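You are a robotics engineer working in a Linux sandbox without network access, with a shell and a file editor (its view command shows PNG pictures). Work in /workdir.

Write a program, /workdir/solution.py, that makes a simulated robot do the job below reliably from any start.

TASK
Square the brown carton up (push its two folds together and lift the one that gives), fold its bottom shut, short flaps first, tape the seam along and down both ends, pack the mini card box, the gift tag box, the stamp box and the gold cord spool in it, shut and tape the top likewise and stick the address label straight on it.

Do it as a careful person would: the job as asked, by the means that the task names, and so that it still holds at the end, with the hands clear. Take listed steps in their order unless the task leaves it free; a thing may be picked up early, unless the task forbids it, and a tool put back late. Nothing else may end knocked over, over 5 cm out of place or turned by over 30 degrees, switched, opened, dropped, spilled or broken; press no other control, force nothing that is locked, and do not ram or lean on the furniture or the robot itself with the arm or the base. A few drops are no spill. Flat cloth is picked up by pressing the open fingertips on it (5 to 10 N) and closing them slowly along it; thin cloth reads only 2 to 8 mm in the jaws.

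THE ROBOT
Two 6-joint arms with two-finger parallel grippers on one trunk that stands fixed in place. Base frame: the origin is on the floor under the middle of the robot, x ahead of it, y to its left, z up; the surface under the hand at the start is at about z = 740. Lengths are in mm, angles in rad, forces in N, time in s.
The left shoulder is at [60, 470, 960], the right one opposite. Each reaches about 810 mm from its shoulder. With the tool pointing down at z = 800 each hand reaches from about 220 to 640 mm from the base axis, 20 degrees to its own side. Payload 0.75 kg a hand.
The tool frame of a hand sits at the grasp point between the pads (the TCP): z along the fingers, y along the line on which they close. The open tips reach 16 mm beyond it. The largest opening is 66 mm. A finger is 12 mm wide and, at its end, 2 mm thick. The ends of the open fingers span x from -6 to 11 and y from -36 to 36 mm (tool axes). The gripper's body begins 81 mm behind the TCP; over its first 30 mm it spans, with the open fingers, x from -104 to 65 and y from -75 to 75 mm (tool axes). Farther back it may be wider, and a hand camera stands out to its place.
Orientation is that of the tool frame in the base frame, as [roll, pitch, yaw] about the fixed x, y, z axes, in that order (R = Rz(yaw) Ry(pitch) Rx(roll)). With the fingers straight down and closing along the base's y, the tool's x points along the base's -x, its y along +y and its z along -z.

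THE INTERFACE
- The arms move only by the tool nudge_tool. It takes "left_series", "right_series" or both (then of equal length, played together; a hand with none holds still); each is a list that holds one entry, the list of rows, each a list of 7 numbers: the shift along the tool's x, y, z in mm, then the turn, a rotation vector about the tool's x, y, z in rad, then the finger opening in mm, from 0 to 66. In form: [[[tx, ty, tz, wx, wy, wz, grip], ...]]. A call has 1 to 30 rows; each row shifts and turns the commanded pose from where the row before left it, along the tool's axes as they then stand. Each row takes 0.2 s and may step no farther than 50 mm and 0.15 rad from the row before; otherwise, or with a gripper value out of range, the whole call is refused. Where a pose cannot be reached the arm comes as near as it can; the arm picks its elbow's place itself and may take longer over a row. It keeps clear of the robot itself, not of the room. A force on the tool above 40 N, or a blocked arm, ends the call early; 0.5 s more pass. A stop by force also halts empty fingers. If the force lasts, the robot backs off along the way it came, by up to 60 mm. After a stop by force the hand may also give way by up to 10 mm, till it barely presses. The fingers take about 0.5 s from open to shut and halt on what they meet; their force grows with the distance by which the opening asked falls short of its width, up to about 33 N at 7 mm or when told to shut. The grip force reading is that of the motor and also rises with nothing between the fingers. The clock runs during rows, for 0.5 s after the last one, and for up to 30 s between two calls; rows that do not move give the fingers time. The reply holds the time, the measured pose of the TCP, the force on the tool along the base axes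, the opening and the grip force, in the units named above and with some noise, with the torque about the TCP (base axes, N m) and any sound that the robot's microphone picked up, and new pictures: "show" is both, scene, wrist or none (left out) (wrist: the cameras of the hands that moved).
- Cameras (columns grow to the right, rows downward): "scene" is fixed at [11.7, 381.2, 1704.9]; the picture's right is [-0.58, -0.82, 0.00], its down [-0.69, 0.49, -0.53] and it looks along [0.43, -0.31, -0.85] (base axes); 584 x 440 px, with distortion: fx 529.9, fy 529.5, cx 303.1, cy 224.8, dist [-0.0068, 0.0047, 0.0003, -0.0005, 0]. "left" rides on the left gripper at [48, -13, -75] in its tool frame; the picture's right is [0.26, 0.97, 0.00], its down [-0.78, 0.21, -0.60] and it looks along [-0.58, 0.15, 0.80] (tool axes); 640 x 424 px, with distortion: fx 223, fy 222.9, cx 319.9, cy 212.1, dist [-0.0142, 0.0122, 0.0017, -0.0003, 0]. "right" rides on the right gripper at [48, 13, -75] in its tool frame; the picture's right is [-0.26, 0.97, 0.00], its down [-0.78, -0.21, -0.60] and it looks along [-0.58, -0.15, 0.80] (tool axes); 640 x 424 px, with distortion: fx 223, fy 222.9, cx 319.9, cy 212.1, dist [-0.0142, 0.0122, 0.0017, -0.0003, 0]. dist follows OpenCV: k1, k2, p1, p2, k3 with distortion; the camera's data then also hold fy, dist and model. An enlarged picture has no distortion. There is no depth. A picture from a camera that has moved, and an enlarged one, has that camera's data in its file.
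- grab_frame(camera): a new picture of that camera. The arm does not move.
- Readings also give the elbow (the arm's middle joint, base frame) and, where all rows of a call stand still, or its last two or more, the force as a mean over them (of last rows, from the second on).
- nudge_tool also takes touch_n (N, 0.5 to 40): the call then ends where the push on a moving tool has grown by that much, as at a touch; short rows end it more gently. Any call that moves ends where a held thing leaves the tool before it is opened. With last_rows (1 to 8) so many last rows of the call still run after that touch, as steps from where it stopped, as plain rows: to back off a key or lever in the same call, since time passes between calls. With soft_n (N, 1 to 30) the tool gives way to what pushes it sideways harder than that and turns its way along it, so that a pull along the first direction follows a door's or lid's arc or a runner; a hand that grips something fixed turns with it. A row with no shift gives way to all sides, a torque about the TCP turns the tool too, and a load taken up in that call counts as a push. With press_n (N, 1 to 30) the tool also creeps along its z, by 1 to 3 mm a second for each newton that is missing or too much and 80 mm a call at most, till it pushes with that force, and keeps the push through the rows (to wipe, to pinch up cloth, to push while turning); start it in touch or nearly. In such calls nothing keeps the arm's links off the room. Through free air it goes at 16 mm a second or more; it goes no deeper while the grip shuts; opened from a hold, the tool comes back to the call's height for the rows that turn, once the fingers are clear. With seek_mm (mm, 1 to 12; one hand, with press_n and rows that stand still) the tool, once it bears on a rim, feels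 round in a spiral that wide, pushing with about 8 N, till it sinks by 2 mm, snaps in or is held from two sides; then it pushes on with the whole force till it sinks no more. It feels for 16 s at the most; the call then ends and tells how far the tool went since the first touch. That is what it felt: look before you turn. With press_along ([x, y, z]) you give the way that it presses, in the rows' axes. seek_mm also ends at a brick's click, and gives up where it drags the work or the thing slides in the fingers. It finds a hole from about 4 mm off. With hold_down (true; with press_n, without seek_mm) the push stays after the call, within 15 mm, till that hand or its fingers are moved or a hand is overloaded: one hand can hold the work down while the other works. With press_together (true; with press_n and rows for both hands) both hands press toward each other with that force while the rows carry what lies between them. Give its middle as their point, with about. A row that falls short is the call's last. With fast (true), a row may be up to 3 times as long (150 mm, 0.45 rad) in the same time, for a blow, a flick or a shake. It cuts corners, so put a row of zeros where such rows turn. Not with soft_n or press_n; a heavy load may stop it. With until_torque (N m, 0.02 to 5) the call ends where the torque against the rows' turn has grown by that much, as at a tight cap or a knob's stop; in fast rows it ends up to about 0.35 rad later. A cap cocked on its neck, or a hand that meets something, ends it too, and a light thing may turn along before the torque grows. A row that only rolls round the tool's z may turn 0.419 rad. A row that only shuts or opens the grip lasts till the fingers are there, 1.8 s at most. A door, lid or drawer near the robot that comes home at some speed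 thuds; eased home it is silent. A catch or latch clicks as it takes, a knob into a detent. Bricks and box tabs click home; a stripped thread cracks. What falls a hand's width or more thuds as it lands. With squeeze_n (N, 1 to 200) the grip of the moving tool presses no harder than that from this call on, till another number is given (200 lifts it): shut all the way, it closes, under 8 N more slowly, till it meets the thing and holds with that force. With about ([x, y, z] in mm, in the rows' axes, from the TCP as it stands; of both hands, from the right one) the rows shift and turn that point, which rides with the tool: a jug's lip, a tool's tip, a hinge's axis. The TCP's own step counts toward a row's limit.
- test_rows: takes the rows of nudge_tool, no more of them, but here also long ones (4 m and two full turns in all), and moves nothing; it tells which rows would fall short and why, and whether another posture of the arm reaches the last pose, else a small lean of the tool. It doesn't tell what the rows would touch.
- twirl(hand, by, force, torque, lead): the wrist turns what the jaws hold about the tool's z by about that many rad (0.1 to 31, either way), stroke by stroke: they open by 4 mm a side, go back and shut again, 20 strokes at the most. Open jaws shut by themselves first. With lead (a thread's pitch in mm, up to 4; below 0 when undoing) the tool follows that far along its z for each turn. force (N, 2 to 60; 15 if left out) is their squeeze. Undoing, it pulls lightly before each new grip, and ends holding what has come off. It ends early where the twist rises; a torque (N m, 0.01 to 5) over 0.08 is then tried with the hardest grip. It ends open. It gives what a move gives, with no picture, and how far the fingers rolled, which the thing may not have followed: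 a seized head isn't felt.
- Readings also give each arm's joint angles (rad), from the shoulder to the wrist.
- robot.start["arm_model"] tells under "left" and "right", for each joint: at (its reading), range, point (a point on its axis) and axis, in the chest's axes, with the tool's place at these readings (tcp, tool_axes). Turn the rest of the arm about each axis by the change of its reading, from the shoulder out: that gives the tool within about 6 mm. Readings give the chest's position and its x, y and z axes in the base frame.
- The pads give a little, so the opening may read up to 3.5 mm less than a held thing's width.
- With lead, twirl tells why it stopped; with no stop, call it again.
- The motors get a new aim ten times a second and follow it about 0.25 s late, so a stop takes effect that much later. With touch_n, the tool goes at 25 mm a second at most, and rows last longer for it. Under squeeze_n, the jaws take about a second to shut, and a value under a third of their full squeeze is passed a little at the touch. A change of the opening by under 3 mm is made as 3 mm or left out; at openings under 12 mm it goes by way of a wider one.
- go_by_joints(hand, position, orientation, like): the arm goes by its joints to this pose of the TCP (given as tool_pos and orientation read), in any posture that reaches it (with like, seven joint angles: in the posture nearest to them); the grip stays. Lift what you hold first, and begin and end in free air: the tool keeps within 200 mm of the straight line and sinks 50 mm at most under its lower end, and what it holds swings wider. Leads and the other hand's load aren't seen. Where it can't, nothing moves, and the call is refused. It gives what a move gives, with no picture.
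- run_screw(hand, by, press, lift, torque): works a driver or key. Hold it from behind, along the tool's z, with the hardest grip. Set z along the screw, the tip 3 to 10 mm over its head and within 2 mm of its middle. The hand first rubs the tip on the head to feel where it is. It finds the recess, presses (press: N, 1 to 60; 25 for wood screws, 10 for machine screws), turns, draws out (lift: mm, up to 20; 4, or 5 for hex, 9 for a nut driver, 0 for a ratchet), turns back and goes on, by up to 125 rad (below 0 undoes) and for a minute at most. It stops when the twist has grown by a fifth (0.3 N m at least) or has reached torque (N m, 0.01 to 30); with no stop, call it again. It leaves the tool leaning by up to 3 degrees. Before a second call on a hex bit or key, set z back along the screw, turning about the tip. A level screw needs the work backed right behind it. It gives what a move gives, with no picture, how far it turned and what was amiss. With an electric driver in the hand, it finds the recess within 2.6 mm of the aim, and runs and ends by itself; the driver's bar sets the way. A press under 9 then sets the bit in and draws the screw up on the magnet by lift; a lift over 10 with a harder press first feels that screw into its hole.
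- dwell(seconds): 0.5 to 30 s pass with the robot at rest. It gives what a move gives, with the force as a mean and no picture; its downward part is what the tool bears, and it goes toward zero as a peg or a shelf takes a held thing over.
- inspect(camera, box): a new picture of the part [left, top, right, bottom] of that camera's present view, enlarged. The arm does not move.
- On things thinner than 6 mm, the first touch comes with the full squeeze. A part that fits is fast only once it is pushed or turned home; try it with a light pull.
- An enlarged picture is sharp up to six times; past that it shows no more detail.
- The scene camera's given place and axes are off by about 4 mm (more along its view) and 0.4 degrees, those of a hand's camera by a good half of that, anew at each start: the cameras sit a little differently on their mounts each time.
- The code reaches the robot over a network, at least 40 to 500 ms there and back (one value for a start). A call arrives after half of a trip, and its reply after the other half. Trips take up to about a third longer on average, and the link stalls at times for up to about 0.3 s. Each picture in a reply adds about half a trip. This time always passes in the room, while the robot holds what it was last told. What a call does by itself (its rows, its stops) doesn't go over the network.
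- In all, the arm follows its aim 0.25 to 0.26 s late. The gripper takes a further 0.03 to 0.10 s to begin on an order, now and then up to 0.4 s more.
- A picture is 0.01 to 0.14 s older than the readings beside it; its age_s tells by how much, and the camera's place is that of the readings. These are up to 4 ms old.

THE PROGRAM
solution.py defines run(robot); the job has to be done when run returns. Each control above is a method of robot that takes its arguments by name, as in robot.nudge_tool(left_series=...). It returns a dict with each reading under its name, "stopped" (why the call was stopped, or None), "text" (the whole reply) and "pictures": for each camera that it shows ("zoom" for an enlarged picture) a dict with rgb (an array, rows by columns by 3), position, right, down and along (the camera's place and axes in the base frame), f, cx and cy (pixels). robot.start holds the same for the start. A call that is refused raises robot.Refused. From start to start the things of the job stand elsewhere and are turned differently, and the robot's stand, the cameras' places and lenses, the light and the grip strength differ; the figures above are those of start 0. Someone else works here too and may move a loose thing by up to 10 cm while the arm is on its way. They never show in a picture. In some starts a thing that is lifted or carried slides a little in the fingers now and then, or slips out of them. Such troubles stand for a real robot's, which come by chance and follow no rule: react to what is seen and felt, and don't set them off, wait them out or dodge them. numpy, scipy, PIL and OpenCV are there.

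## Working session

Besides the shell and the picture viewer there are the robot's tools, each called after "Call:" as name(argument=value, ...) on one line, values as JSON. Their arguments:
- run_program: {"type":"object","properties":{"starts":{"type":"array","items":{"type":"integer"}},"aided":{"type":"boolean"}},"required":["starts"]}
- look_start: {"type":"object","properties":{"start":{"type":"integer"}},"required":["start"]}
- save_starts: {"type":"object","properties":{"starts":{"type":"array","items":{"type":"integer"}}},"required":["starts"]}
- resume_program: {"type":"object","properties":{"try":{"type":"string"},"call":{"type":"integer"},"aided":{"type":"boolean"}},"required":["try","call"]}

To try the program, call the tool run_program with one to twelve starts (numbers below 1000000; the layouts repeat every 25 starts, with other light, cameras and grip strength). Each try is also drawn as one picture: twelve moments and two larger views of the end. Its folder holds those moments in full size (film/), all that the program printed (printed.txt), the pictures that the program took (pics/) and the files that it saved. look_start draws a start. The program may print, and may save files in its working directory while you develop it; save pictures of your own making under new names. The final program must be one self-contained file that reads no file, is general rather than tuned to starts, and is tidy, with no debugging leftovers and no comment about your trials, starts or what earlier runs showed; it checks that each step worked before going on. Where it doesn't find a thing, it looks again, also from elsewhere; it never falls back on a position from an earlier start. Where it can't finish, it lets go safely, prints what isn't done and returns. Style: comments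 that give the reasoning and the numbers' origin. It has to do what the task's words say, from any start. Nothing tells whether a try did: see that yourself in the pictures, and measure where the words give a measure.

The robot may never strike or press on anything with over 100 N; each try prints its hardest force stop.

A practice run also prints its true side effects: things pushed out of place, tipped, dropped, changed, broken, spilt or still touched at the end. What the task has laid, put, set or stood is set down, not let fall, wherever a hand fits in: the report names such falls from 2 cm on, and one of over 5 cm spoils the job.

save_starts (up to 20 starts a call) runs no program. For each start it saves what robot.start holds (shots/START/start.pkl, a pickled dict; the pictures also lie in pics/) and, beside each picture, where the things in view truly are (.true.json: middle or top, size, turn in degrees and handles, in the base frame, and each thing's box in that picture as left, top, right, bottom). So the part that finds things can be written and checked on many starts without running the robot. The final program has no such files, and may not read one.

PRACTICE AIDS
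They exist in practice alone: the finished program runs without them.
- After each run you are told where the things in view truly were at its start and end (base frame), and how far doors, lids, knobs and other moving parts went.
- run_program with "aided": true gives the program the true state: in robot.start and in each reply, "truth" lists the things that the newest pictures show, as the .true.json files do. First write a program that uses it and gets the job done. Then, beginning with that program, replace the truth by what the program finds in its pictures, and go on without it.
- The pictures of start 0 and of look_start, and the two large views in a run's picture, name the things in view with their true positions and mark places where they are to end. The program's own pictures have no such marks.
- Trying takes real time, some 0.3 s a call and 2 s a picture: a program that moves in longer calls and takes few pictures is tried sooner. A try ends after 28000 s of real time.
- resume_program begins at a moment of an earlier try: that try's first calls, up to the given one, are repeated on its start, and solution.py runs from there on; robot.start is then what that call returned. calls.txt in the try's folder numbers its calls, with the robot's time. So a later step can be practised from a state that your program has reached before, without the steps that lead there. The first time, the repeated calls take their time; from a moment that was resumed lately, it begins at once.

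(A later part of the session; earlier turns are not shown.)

View /workdir/v/a.png

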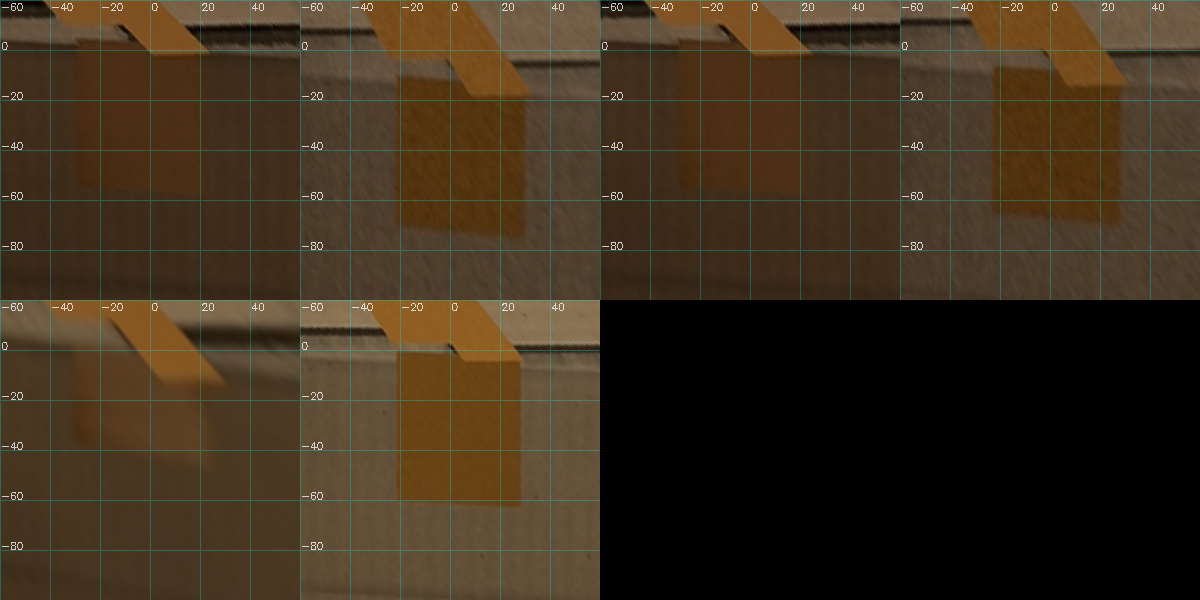

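```bash
cd /workdir && wc -l src/*.py && cat b.sh
```

```text
   110 src/a_geom.py
    89 src/b_kin.py
   274 src/c_rig.py
   176 src/d_cal.py
   198 src/e_plan.py
   192 src/f_things.py
   309 src/g_see.py
  1096 src/h_job.py
    34 src/x_cal.py
    75 src/x_dev.py
    34 src/x_exp.py
     7 src/x_main.py
    32 src/x_sag.py
    93 src/x_truth.py
  2719 total
python3 build.py a_geom.py b_kin.py c_rig.py d_cal.py e_plan.py f_things.py g_see.py h_job.py x_dev.py x_truth.py x_exp.py x_main.py
```

```bash
cd /workdir && sed -n 1,520p src/h_job.py
```

```text
# ---------------------------------------------------------------------------
# The job.
# ---------------------------------------------------------------------------
TRIES = 5                       # of each step
HOLD_DOWN = 20.0                # N on the carton, so that the push on one flap (5 to 6 N, 195 mm up) neither slides nor tips it
SPRING_BACK = 0.585             # a flap that is let go keeps this share of the angle at which it was held
CARRY = 15.0                    # mm by which the empty carton is lifted when it is moved; dragged, the open tube would shear
EMPTY = 12.0                    # the jaws hold neither the gun's handle (21 mm) nor any of the goods if they are nearer than this
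GUN_MASS, GUN_ON_NOSE = 0.45, 0.25      # kg that the hand bears, in the air and while the gun's nose rests on the table
PUSH_REACH = 62.0               # mm from a flap's fold to the fingertips that push it
# Opening the carton: skew, distance of the fingertip from the fold that stays down, and elevation of the fingers
# (degrees, mm, degrees). The walls spring back by a third, so they are pushed on to 138 degrees.
SWEEP = np.array([[0, 148, 55], [10, 147, 53], [20, 146, 50], [35, 143, 44], [50, 140, 38], [65, 138, 33], [80, 138, 30],
                  [92, 136, 30], [104, 134, 30], [116, 132, 30], [127, 130, 30], [138, 128, 30]], float)


def flap_torque(wall, degrees):
    """N mm that a flap's fold takes when it is slowly bent by this much from its rest."""
    return (42.0, 58.0)[wall % 2] * np.sign(degrees) * min(abs(degrees), 100) ** 0.5


def pinning(C, R, y=-128.5, z=BOARD + 1.5):
    """The shut fingertips on the near edge of the flat carton, whose floor frame is C."""
    return tip_pose(at(C, [22, y, z]), R)


def lifting(C, choice, pressed=False):
    """Tool poses that take the lower finger of the open hand under the right fold, and on through the sweep."""
    place, steep, bearing, side = choice
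    poses = []
    for skew, r, elevation in SWEEP:
        elevation = (elevation + steep * max(0, 1 - skew / 50)) * DEG
        z = C[:3, :3] @ (np.cos(elevation) * level(np.pi - bearing * DEG) - np.sin(elevation) * Z)
        r = r if pressed else max(r, 166 - skew / 8)
        point = [LONG / 2, place, 0 if pressed else 3] + ry(-skew * DEG) @ [r, 0, -BOARD * np.sin(skew * DEG)]
        poses.append(tip_pose(at(C, point), axes(z, y=side * Z)) @ pose([0, side * OPEN / 2, 0]))
    return poses


def pinching(frame, pitch, slant, side):
    """Tool pose for the label in this frame: the pads dip toward its free end, and the fingers come in at a slant (degrees)."""
    return frame @ turn_about(PINCH, pitch * DEG * Y) @ tip_pose(PINCH, axes(level(slant * DEG), y=side * Z))


def label_place(S, slant):
    """The label's frame on the right long flap, along the seam; it points the way that has the hand come from the right."""
    return S @ pose([0, -LABEL[1] / 2 - 2, 0], rz(np.pi * (slant < 0))) @ pose(-LABEL[0] / 2 * X)


def laying(S, pitch, slant, side):
    """Tool poses that bring the label's free end down and then go round it. They end 16 mm up, with the label curving
    down to the flap in an arc, and 4 mm of slack."""
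    p, free = pitch * DEG, LABEL[0] - PINCH[0]
    flat = free - 16 * (p - np.sin(p)) / (1 - np.cos(p)) - 4
    arc = np.linspace([free, p + 0.75 * DROOP * np.cos(p)], [np.hypot(flat, 16), np.arctan2(16, flat)], 4)
    return [pinching(label_place(S, slant) @ pose([free - r * np.cos(a), 0, r * np.sin(a) + up]), pitch, slant, side)
            for (r, a), up in zip([arc[0], *arc], (30, 0, 0, 0, 0))]


def dabbing(L, R, spots):
    return [tip_pose(at(L, [*spot, 0]), R) for spot in spots]


# What a hand holds: the hand's arm, the thing's name, its frames on the way up from its place, and the jaws' opening there.
Held = namedtuple("Held", "arm name way opening")


class Job:
    def __init__(self, robot):
        self.rig = Rig(robot)
        self.carton = self.last_seen = None     # the carton as it should be now, and as it was at the last look
        self.places = {}                        # frames of the other things
        self.things = {"table": [box(HERE, [-300, -1500, TABLE - 200], [1500, 1500, TABLE])],
                       "stand": [box(HERE, [-300, -640, 0], [180, 640, 840])]}
        self.goods = list(GOODS)                # those that are not packed yet
        self.held = self.grip = None            # grip is the tool's pose in the held thing's frame
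        self.label_plan, self.label_laid, self.done = None, False, False

    # -- Getting about ------------------------------------------------------

    def scene(self, carton=None, without=(), more=(), other=None, stubs=()):
        """What an arm has to keep clear of; other is (hand, pose or None) for the other arm."""
        carton = carton or self.carton
        boxes = [b for name, some in self.things.items() if name not in without for b in some] + list(more)
        if carton is not None and "carton" not in without:
            boxes += carton.boxes(stubs)
        if other is not None:
            arm = self.rig.arms[other[0]]
            other = arm_balls(arm, arm.aim_q if other[1] is None else arm.solve(other[1]))
        return Obstacles(boxes, other)

    def pick(self, hand, options, path, scenes, what, width=0.0):
        cost, choice = choose(self.rig.arms[hand], options, path, scenes, width)
        if choice is None:
            raise Trouble("the %s hand has no room to %s" % (hand, what))
        NOTE("pick", what, hand, cost, choice)
        if cost > 3: WHY(self.rig.arms[hand], path(choice), scenes, width)
        return choice

    def travel(self, rest=0, **poses):
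        """Bring the hands to these poses by free ways: both at once, unless they would meet."""
        rig = self.rig
        goals = {h: rig.arms[h].solve(T) for h, T in poses.items()}
        if len(goals) == 2:
            joints = rig.rows_of(rest, **{h: route(rig.arms[h], q, self.scene()) for h, q in goals.items()})
            (a, radii_a, _), (b, radii_b, _) = (arm_balls(rig.arms[h], joints[h]) for h in HANDS)
            apart = np.array([(cdist(p, q) - radii_a[:, None] - radii_b).min() for p, q in zip(a, b)])
            if apart.min() > min(40, apart[0] - 1, apart[-1] - 1):
                return self.ran(rig.play(joints))
        for h, q in goals.items():
            way = route(rig.arms[h], q, self.scene(other=(HANDS[h == "left"], None)))
            self.ran(rig.play(rig.rows_of(rest, **{h: way})))

    def ran(self, through):
        if not through:
            raise Trouble("an arm met something that it should not have")

    def move(self, **how):
        self.ran(self.rig.move(**how))

    def approach(self, **poses):
        """Travel to just behind these poses, make sure that the carton is still there, then go in along the fingers."""
        self.travel(rest=1, **{h: T @ pose(-55 * Z) for h, T in poses.items()})
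        self.confirm()
        self.move(speed=100, rest=1, **poses)

    def spot(self, wanted, cartons):
        """The place near the wanted one where cartons(place), the states on the way there, keep clear of the other things."""
        others = self.scene(without=("table", "stand", "carton"))
        places = [np.array(wanted) + (x, y) for x in (-20, 0, 20) for y in range(-60, 81, 10)]
        return min(places, key=lambda place: np.linalg.norm((place - wanted) / [25, 40]) + max(
            0.0, 22 - min(others.distance(c.outline()).min() for c in cartons(place))) / 3)

    # -- Looking ------------------------------------------------------------

    def vantage(self, hand, target, bearing, elevation=46, distance=410):
        """Tool pose whose camera sees the target from about this bearing and elevation (degrees), beside the fingers."""
        arm = self.rig.arms[hand]

        def viewing(choice):
            b, e, roll = np.array(choice) * DEG
            return [gaze(arm, target + distance * (np.cos(e) * level(b) + np.sin(e) * Z), target, -17 * DEG, roll)]

        options = [((b / 25) ** 2 + (e / 12) ** 2 + (roll / 50) ** 2, (bearing + b, elevation + e, roll))
                   for b in range(-40, 41, 10) for e in (-10, 0, 10) for roll in range(-60, 61, 20)]
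        return viewing(self.pick(hand, options, viewing, self.scene(), "look", OPEN))[0]

    def look_from(self, **poses):
        """Travel to these poses and open the fingers, which then hide less."""
        self.travel(**poses)
        self.rig.fingers(rows=3, **dict.fromkeys(poses, OPEN))

    def sights(self, cameras, points, around=0.0):
        """Pictures that show these points and the table around them."""
        points = np.vstack([points + around * level(a) for a in np.arange(4) * np.pi / 2])
        return [Sight(self.rig.look(name, points), self.rig.arms.values()) for name in cameras]

    def screens(self, *without):
        """What may hide a thing from a camera."""
        boxes = [b for name in self.places if name not in without + ("tray",) for b in self.things.get(name, [])]
        return boxes + (self.carton.boxes() if self.carton and "carton" not in without else [])

    def corners(self, *names):
        return box_corners([b for name in names for b in placed(self.places[name], THINGS[name].bulk)])

    def locate(self, hand, names, reaches=(30, 150, 320, 320)):
        """Look for things where they were last seen; then ever farther around, and from other sides."""
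        names = list(names)
        for reach, bearing in zip(reaches, (165, 165, 115, 215)):
            points = self.corners(*names)
            self.look_from(**{hand: self.vantage(hand, points.mean(0), bearing * self.rig.arms[hand].chain.side, 62, min(300 + reach, 480))})
            sights = self.sights((hand, "scene"), points, reach - 20)
            for name in list(names):
                T, thing = self.places[name], THINGS[name]
                T = find(sights, thing, pose([*T[:2, 3], TABLE + thing.height], rz(heading(T[:3, 0]))), self.screens(*names), reach)
                if T is not None:
                    self.places[name], self.things[name] = T, placed(T, thing.bulk)
                    names.remove(name)
            if not names:
                return
        raise Trouble("the cameras do not find the " + " or the ".join(names))

    def unmoved(self, name, sights):
        """The exact frame of a thing that a hand is about to touch. Someone may have moved it since the last look."""
        thing, T = (self.carton.thing(), pose(self.carton.T[:3, 3])) if name == "carton" else (THINGS[name], self.places[name])
        F, share, _ = match(sights, thing._replace(turns=(-12, 0, 12)), T, self.screens(name), 110, 12.0 if name == "carton" else 6.0)
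        NOTE("unmoved", name, share, np.round(F[:3, 3] - T[:3, 3]), gap(F, T)[1] / DEG)
        if share < GONE or gap(F, T) @ np.array([1, 80]) > 15:
            raise Trouble("the %s has moved" % name)
        return F

    def confirm(self):
        self.unmoved("carton", self.sights(HANDS, self.carton.outline()))

    def seek_carton(self, reach=140):
        """Search for the carton in what the cameras show now. Tells whether it was found."""
        sights = self.sights(CAMERAS, self.carton.outline(), reach)
        likely = list(dict.fromkeys([self.carton, self.last_seen or self.carton]))
        for guesses in (likely, likely + [mishap for carton in likely for mishap in carton.mishaps()]):
            carton, _, share = search_carton(sights, guesses, self.screens("carton"), reach)
            NOTE("seek", share)
            if share > FOUND + 0.08 * (guesses is likely):
                self.carton = self.last_seen = carton
                return True
        return False

    def see_carton(self, right=-112):
        """The free hands go up and out to their sides and look at the carton from there. Returns what they see."""
        hands = [h for h in HANDS if not (self.held and self.held.arm.name == h)]
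        for round_ in (0, 0, 35, -25):
            target = self.carton.middle() + 35 * self.carton.T[:3, 2]
            self.look_from(**{h: self.vantage(h, target, 112 + round_ if h == "left" else right - round_) for h in hands})
            sights = self.sights(CAMERAS, self.carton.outline())
            carton, _, share = fit_carton(sights, self.carton, self.screens("carton"))
            NOTE("fit", _, share)
            if share > FOUND:
                self.carton = self.last_seen = carton
                return sights
            self.seek_carton()
        raise Trouble("the cameras do not find the carton")

    def survey(self):
        """Calibrate, and find everything: the flat carton in the middle, and the supplies on each arm's side of it."""
        rig, self.places = self.rig, {}
        leaflet, views, tracks = calibrate(rig)
        self.things["leaflet"] = [leaflet]
        self.carton = lying_carton(pose([450, 50, TABLE], rz(-np.pi / 2)), FLAT)
        for bearing, elevation, distance, reach in ((125, 55, 500, 200), (155, 45, 380, 20), (90, 50, 400, 20)):
            self.look_from(**{h: self.vantage(h, self.carton.middle(), bearing * arm.chain.side, elevation, distance) for h, arm in rig.arms.items()})
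            sights = self.sights(CAMERAS, self.carton.outline(), reach)
            carton, _, share = search_carton(sights, [self.carton], [], reach)
            if share < FOUND:
                raise Trouble("the cameras do not find the carton")
            self.carton = lying_carton(carton.floor(), FLAT)
            tracks = np.vstack([tracks, carton_tracks(sights, self.carton) + [len(tracks), len(views), 0, 0, 0, 0]])
            views += [sight.view for sight in sights]
        adjust(rig, views, tracks)
        for hand, names in (("left", ["tray"]), ("right", ["tape gun", "label feeder"])):
            self.places.update(dict.fromkeys(names, pose([470, 340 * rig.arms[hand].chain.side, TABLE])))
            self.locate(hand, names, [300] * 4)
        self.places.update(dict.fromkeys(GOODS, self.places["tray"]))
        self.locate("left", GOODS, (140, 220, 320, 320))
        # What stands behind the feeder and the gun is no part of the job; the hands just stay high there.
        corner = [self.corners("label feeder")[:, 0].max() + 15, self.corners("tape gun")[:, 1].min() - 15, TABLE]
        self.things["rest"] = [box(pose(corner), [0, 0, 0], [400, -400, 110])]
        self.see_carton()

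    # -- Squaring -----------------------------------------------------------

    def plan_square(self, C):
        """Cost, rotation of the left hand and choice for the right one, for opening the carton at this place."""
        rig = self.rig
        scenes = [self.scene(lying_carton(C, max(FLAT, skew * DEG))) for skew in SWEEP[:, 0]]
        cost, R = choose(rig.left, stances(C[:3, :3] @ [0, 1, -1], 30, closing=Z, step=5), lambda R: [pinning(C, R, -141, 0)] + [pinning(C, R)] * (len(scenes) - 1), scenes, 0.0)
        if R is None:
            return np.inf, None, None
        # Lifted farther from the held edge than this, the carton would tip over that edge.
< truncated lines 259-279 >
...5, 20] - spare, 0) / 9]
            return off @ off + np.maximum(np.minimum(room[0], 12) - room, 0).sum() + (F is not C) * (0.7 + gap(F, C) @ np.array([0.003, 0.5]))

        places = [C] + [pose([x, C[1, 3] + y, TABLE], rz(a * DEG)) for x in range(440, 516, 15) for y in range(-64, 65, 8) for a in range(-102, -73, 4)]
        best, goal = np.inf, C
        for rough, F in sorted(((rate(F), F) for F in places), key=lambda pair: pair[0])[:40]:
            cost = rough + self.plan_square(F)[0] if rough + 0.8 < best else np.inf
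            if cost < best:
                best, goal = cost, F
        NOTE("room", np.round(C[:2, 3]), heading(C[:3, 0]) / DEG, rate(C), "->", np.round(goal[:2, 3]), heading(goal[:3, 0]) / DEG, rate(goal), best)
        if goal is C:
            return
        frames = [blend(C, goal, s) for s in np.linspace(0, 1, 4)]
        cartons = [lying_carton(F, self.carton.skew) for F in frames]
        scenes = [self.scene(c) for c in cartons]

        def touching(hand, R, up=0.0):
            return [tip_pose(at(F, [-50 if hand == "left" else 170, -65, 3 * BOARD + up]), R) for F in frames]

        # The pads grip only if the fingers lean about the line on which they close.
        options = [(cost, axes(z, y=side * np.cross(z, Z) + 1e-3 * Y)) for cost, z in leans(-Z, 30) for side in (1, -1)]
        _, choices = choose_both(rig.arms, {h: (options, lambda R, h=h: touching(h, R, 3)) for h in HANDS}, scenes, 0.0)
        if choices is None:
            raise Trouble("the hands have no room to slide the carton")
        NOTE("slide", _, *choices.items())
        rig.left.grip = rig.right.grip = 0
        self.approach(**{h: touching(h, R, 10)[0] for h, R in choices.items()})
        paths = {h: [rig.arms[h].pressing(T, -8 * Z + 2.5 * k * unit(poses[-1][:3, 3] - poses[0][:3, 3] + 1e-3)) for T, k in zip(poses, (0, 1, 1, 1))]
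                 for h, R in choices.items() for poses in [touching(h, R)]}
        self.move(speed=40, rest=1, **{h: p[0] for h, p in paths.items()})
        self.move(speed=60, rest=1, **{h: p[1:] for h, p in paths.items()})
        self.carton = cartons[-1]
        self.move(speed=80, **{h: touching(h, R, 50)[-1] for h, R in choices.items()})
        self.see_carton()

    def square_up(self):
        """Push the right fold toward the left one and up. The left hand holds the lower layer, which else lifts along."""
        if self.carton.skew < 8 * DEG:
            self.make_room()
        rig, C = self.rig, self.carton.floor()
        way = C[:3, :3]
        cost, R, choice = self.plan_square(C)
        if choice is None:
            raise Trouble("the hands have no room to open the carton")
        NOTE("square", cost, R, choice)
        arc = lifting(C, choice, pressed=True)

        def outside(out, heights):
            return {"left": pinning(C, R, -123 - out, heights[0]), "right": shifted(arc[0], way @ [1.2 * out, 0, heights[1]])}

        def reached(out, heights, speed):
            self.move(speed=speed, rest=2, **outside(out, heights))
            return heights + np.array([arm.now[2, 3] - arm.aim[2, 3] for arm in rig.arms.values()])

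        rig.left.grip, rig.right.grip = 0, OPEN
        self.travel(rest=1, **outside(24, (55, 75)))
        self.confirm()
        # The lowest flap juts out 4 mm from under the others, and the fold stands 5 mm off the table. A pad that
        # touches the table sticks, so the tips feel where it is, and then skim in: one over that ledge, one under the fold.
        reached(19, (12, 10), 80)
        floor = reached(19, (-6, -3), 25)
        skim = floor + (4.5, 2.5)
        reached(19, skim, 20)
        aimed = 2 * skim - reached(14, skim, 20)
        NOTE("floor", floor, aimed - skim)
        self.move(left=outside(0, aimed)["left"], speed=20, rest=1)
        self.move(left=rig.left.pressing(outside(0, floor + BOARD)["left"], -13 * Z), speed=20, rest=1)
        NOTE("down", at(inv(C), at(rig.left.now, TIP * Z)) - floor[0] * Z)
        self.move(right=outside(0, aimed)["right"], speed=25, rest=1)
        NOTE("under", at(inv(C), at(rig.right.now, [0, -choice[3] * OPEN / 2, TIP])) - floor[1] * Z, rig.right.force)
        self.move(right=arc[1:3], speed=40, rest=1)
        self.move(right=arc[3:], speed=80, rest=20)
        self.move(right=arc[-2:4:-1], speed=100)
        self.carton = lying_carton(C, 90 * DEG)
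        here = rig.left.now
        self.move(left=shifted(here, way @ [0, -2, 6]), right=arc[5] @ pose(-30 * Z), speed=60, rest=2)
        self.move(left=[shifted(here, way @ d) for d in ([0, -22, 12], [0, -40, 60])], speed=60)
        self.see_carton()

    # -- Turning the carton -------------------------------------------------

    def facing(self, pair, *cartons):
        """Which of the two walls of a pair each hand works on: the one that looks toward its shoulder."""
        toward = sum(c.wall(pair)[:3, 0] @ Y for c in cartons or [self.carton])
        return {"left": pair + 2 * (toward < 0), "right": pair + 2 * (toward >= 0)}

    def roll(self):
        """Lay the carton that stands with its shut end up on its far side, so that the open end looks toward the robot.

        Only the pads have friction, so each open hand straddles an edge and presses one pad's end on a wall, near the
        corner that is to rise. That makes a free pivot: the lifted carton tips by its own weight, till it hangs beyond
        the angle at which its lowest edge passes under the pivot. That edge is set down, and the carton rolled over it.
        """
        rig, carton = self.rig, self.carton
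        up, rising = -Z, -np.sign(carton.T[0, 1]) * Y
        corners = at(inv(carton.T), box_corners(carton.boxes()))
        edge = corners[np.argmin(corners @ (up + rising))]
        pivot = rising * (SHORT / 2 - 17) + up * 26
        hang = 64 * DEG
        axis, spin = np.cross(rising, up), wrap(2 * heading(carton.T[:3, 0]) - np.pi) / -2

        def lying(place):
            return [carton.but(T=pose([*place, 0], rz(spin) @ carton.T[:3, :3] @ rot(axis * np.pi / 2))).on_table()]

        last, = lying(self.spot((505, -10), lying))
        landing = [last.but(T=last.T @ turn_about(edge, axis * (a - np.pi / 2))) for a in np.linspace(hang - 6 * DEG, np.pi / 2, 4)]
        hanging = at(landing[0].T, pivot) - 0.3 * (at(last.T, pivot) - at(landing[0].T, pivot))
        cartons = [carton]
        for s in np.linspace(0, 1, 7)[1:]:
            R = rz(s * s * spin) @ carton.T[:3, :3] @ rot(axis * s * hang)
            way = (1 - s * s) * at(carton.T, pivot) + s * s * hanging
            cartons.append(carton.but(T=pose(way - R @ pivot, R)).on_table(14 * (s > 0.6)))
        cartons += landing
        walls, scenes = self.facing(0, *cartons), [self.scene(c) for c in cartons]
        turns = [np.arctan2(c.T[2, :3] @ rising, c.T[2, :3] @ up) for c in cartons]

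        def holding(hand, choice, off=0.0):
            round_, tilt, slant, side = choice
            poses = []
            for c, turn in zip(cartons, turns):
                n = c.wall(walls[hand])[:3, 0]
                point = at(c.T, pivot)
                point = point + n * (n @ (c.wall(walls[hand])[:3, 3] - point) + BOARD / 2 + off)
                free = c.T[:3, :3] @ rot(-axis * (round_ * DEG + turn - np.clip(1.2 * (turn - 22 * DEG), 0, 50 * DEG))) @ up
                across = np.sin(tilt * DEG) * free - np.cos(tilt * DEG) * n
                z = rot(across * slant * DEG) @ (-np.cos(tilt * DEG) * free - np.sin(tilt * DEG) * n)
                poses.append(tip_pose(point + across * OPEN / 2, axes(z, y=side * across)))
            return poses

        options = [(((a - 25) / 60) ** 2 + (slant / 25) ** 2 + abs(tilt - 42) / 20, (a, tilt, slant, side))
                   for a in range(-15, 66, 10) for tilt in (42, 50) for slant in (-30, -15, 0, 15, 30) for side in (1, -1)]
        choices = {h: self.pick(h, options, lambda c: holding(h, c, 3), scenes, "take hold of the carton", OPEN) for h in HANDS}
        rig.left.grip = rig.right.grip = OPEN
        self.approach(**{h: holding(h, c, 8)[0] for h, c in choices.items()})
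        rig.settle(*HANDS, tries=1)
        paths = {h: [rig.arms[h].pressing(T, -7 * c.wall(walls[h])[:3, 0], [0, -choice[-1] * OPEN / 2, TIP])
                     for T, c in zip(holding(h, choice), cartons)] for h, choice in choices.items()}
        self.move(speed=30, rest=1, **{h: p[0] for h, p in paths.items()})
        self.move(speed=80, rest=1, **{h: p[1:] for h, p in paths.items()})
        self.carton = last
        away = {h: holding(h, c, 10)[-1] for h, c in choices.items()}
        self.move(speed=60, **{h: [T, T @ pose(-40 * Z)] for h, T in away.items()})
        self.see_carton()

    def steer(self, cartons, walls):
        """Take the carton by the flap of one of these walls, with the hand that is best placed, through these states."""
        rig = self.rig
        plans = [(*self.plan({h: self.pinch(wall, (0, 20, -20, 40, -40, 60, -60), cartons)}, cartons, [wall]), h) for h in HANDS for wall in walls]
        _, paths, hand = min(plans, key=lambda plan: plan[0])
        if paths is None:
            raise Trouble("the hands have no room to take the carton by a flap")
        poses = paths[hand]
        rig.arms[hand].grip = 36
        self.approach(**{hand: poses[0]})
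        rig.settle(hand, tries=1)
        rig.fingers(squeeze=18, rows=6, **{hand: 0})
        self.move(speed=90, rest=1, **{hand: poses[1:]})
        self.carton = cartons[-1]
        rig.fingers(**{hand: 36})
        self.move(speed=80, **{hand: poses[-1] @ pose(-55 * Z)})
        self.see_carton()

    def stand_up(self):
        """Raise the lying carton by its upper flap, so that this end comes on top. Its lowest edge would wedge on the
        table as it passes under the hand, so it is lifted clear by then."""
        carton = self.carton
        axis, spin = unit(np.cross(carton.T[:3, 2], Z)), wrap(2 * heading(carton.T[:3, 0]) - np.pi) / -2

        def raising(place):
            cartons = [carton.but(T=pose(carton.T[:3, 3] + s * np.r_[place - carton.T[:2, 3], 0], rz(s * spin) @ rot(axis * s * np.pi / 2) @ carton.T[:3, :3]))
                       .on_table(np.interp(s, [0.2, 0.45], [0, CARRY])) for s in np.linspace(0, 1, 10)]
            return cartons + [cartons[-1].on_table(2)]

        self.steer(raising(self.spot((435, carton.T[1, 3]), lambda place: raising(place)[3::3])), [1 if carton.T[2, 1] > 0 else 3])

    def swing(self, wanted, bearing, slack=1.0):
        """Turn and shift the standing carton by one of its long flaps, till its length lies along the bearing (degrees).
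        With goods in it, it is too heavy for the flap and stays on the table."""
        T = self.carton.T
        spin, lift = wrap(2 * (bearing * DEG - heading(T[:3, 0]))) / 2, CARRY if len(self.goods) == len(GOODS) else 3

        def swinging(place):
            return [self.carton.but(T=pose(T[:3, 3] + s * np.r_[place - T[:2, 3], 0] + up * Z, rz(s * spin) @ T[:3, :3]))
                    for s, up in zip([0, 0.02, 0.25, 0.5, 0.75, 1, 1], [0, lift, lift, lift, lift, lift, 2])]

        place = self.spot(wanted, lambda place: swinging(place)[2::2])
        NOTE("swing", place)
        # A tube that the table's friction holds askew springs back when it is lifted.
        if np.linalg.norm(place - T[:2, 3]) > 18 * slack or abs(spin) > 6 * DEG * slack or abs(self.carton.skew - np.pi / 2) > 10 * DEG:
            self.steer(swinging(place), (1, 3))

    # -- Flaps --------------------------------------------------------------

    def pinch(self, wall, asides, cartons):
        """Options and path for holding a flap between the pads while the carton passes through these states."""
        def path(choice):
            aside, slant, side = choice
            return [c.flap(wall) @ pose([0, aside, FLAP - 10], axes(rx(slant * DEG) @ -Z, y=side * X)) for c in cartons]

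        return [(((aside - asides[0]) / 50) ** 2 + (slant / 45) ** 2, (aside, slant, side))
                for aside in asides for slant in range(-50, 51, 10) for side in (1, -1)], path

    def push(self, wall, asides, cartons):
        """Options and path for keeping the shut fingertips on a flap while it goes through these states."""
        angles = np.array([c.folds[0, wall] for c in cartons]) / DEG
        inward, W = np.sign(angles[-1] - angles[0]), cartons[0].wall(wall)[:3, :3]

        def path(choice):
            R, rise, aside = choice
            return [tip_pose(at(c.flap(wall), [inward * (BOARD / 2 + 2 + 8 * (a == angles[0])), aside, PUSH_REACH]),
                             rot(-W[:, 1] * rise * DEG * (a - angles[0]) / (angles[-1] - angles[0])) @ R) for c, a in zip(cartons, angles)]

        # A finger's sides spread by 21 degrees, so it must lean more than that from the flap to touch with its tip.
        lean = -15 if inward < 0 else 38 - angles[0] / (2 if angles[0] < 0 else 3)
        return [(cost + abs(rise) / 100 + k / 3, (R, rise, aside)) for cost, R in stances(W @ [-np.tan(lean * DEG), -asides[0] / 80, -1], 30, step=15)
                for rise in ((0, -20) if inward < 0 else (0, 20, 35)) for k, aside in enumerate(asides)], path

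    def plan(self, tasks, cartons, walls):
        """Cost and tool poses for the tasks (options and path) of one or both hands on the flaps of these walls."""
        arms, scenes = self.rig.arms, [self.scene(c, stubs=walls) for c in cartons[:1] + cartons]
        whole = {h: (options, lambda choice, path=path: [path(choice)[0] @ pose(-55 * Z)] + path(choice)) for h, (options, path) in tasks.items()}
        if len(tasks) == 2:
            cost, choices = choose_both(arms, whole, scenes, 15.0)
        else:
            (hand, task), = whole.items()
            other = arms[HANDS[hand == "left"]]
            cost, choice = choose(arms[hand], *task, [scene.beside(arm_balls(other, other.q)) for scene in scenes], 15.0)
            choices = choice and {hand: choice}
        NOTE("plan", walls, cost, *(choices or {}).items())
        return cost, choices and {h: tasks[h][1](choice) for h, choice in choices.items()}

    def bend(self, *alternatives, bearing=()):
        """Bend flaps by the best of the alternatives, and return the hands' paths. An alternative has, for one or both
        hands, the method (pinch or push), the wall, the angles (degrees) and the places along the flap.

        The fingertips slide freely, and of two flaps that are pushed against each other the first to yield would take
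        all the way. So one hand pinches its flap, or is named in `bearing` and holds the carton down through its flap.
        """
        rig, carton, plans = self.rig, self.carton, []
        for moves in alternatives:
            walls = [wall for _, wall, _, _ in moves.values()]
            cartons = [carton.but(folds=dict(zip(walls, step))) for step in np.transpose([angles for _, _, angles, _ in moves.values()]) * DEG]
```

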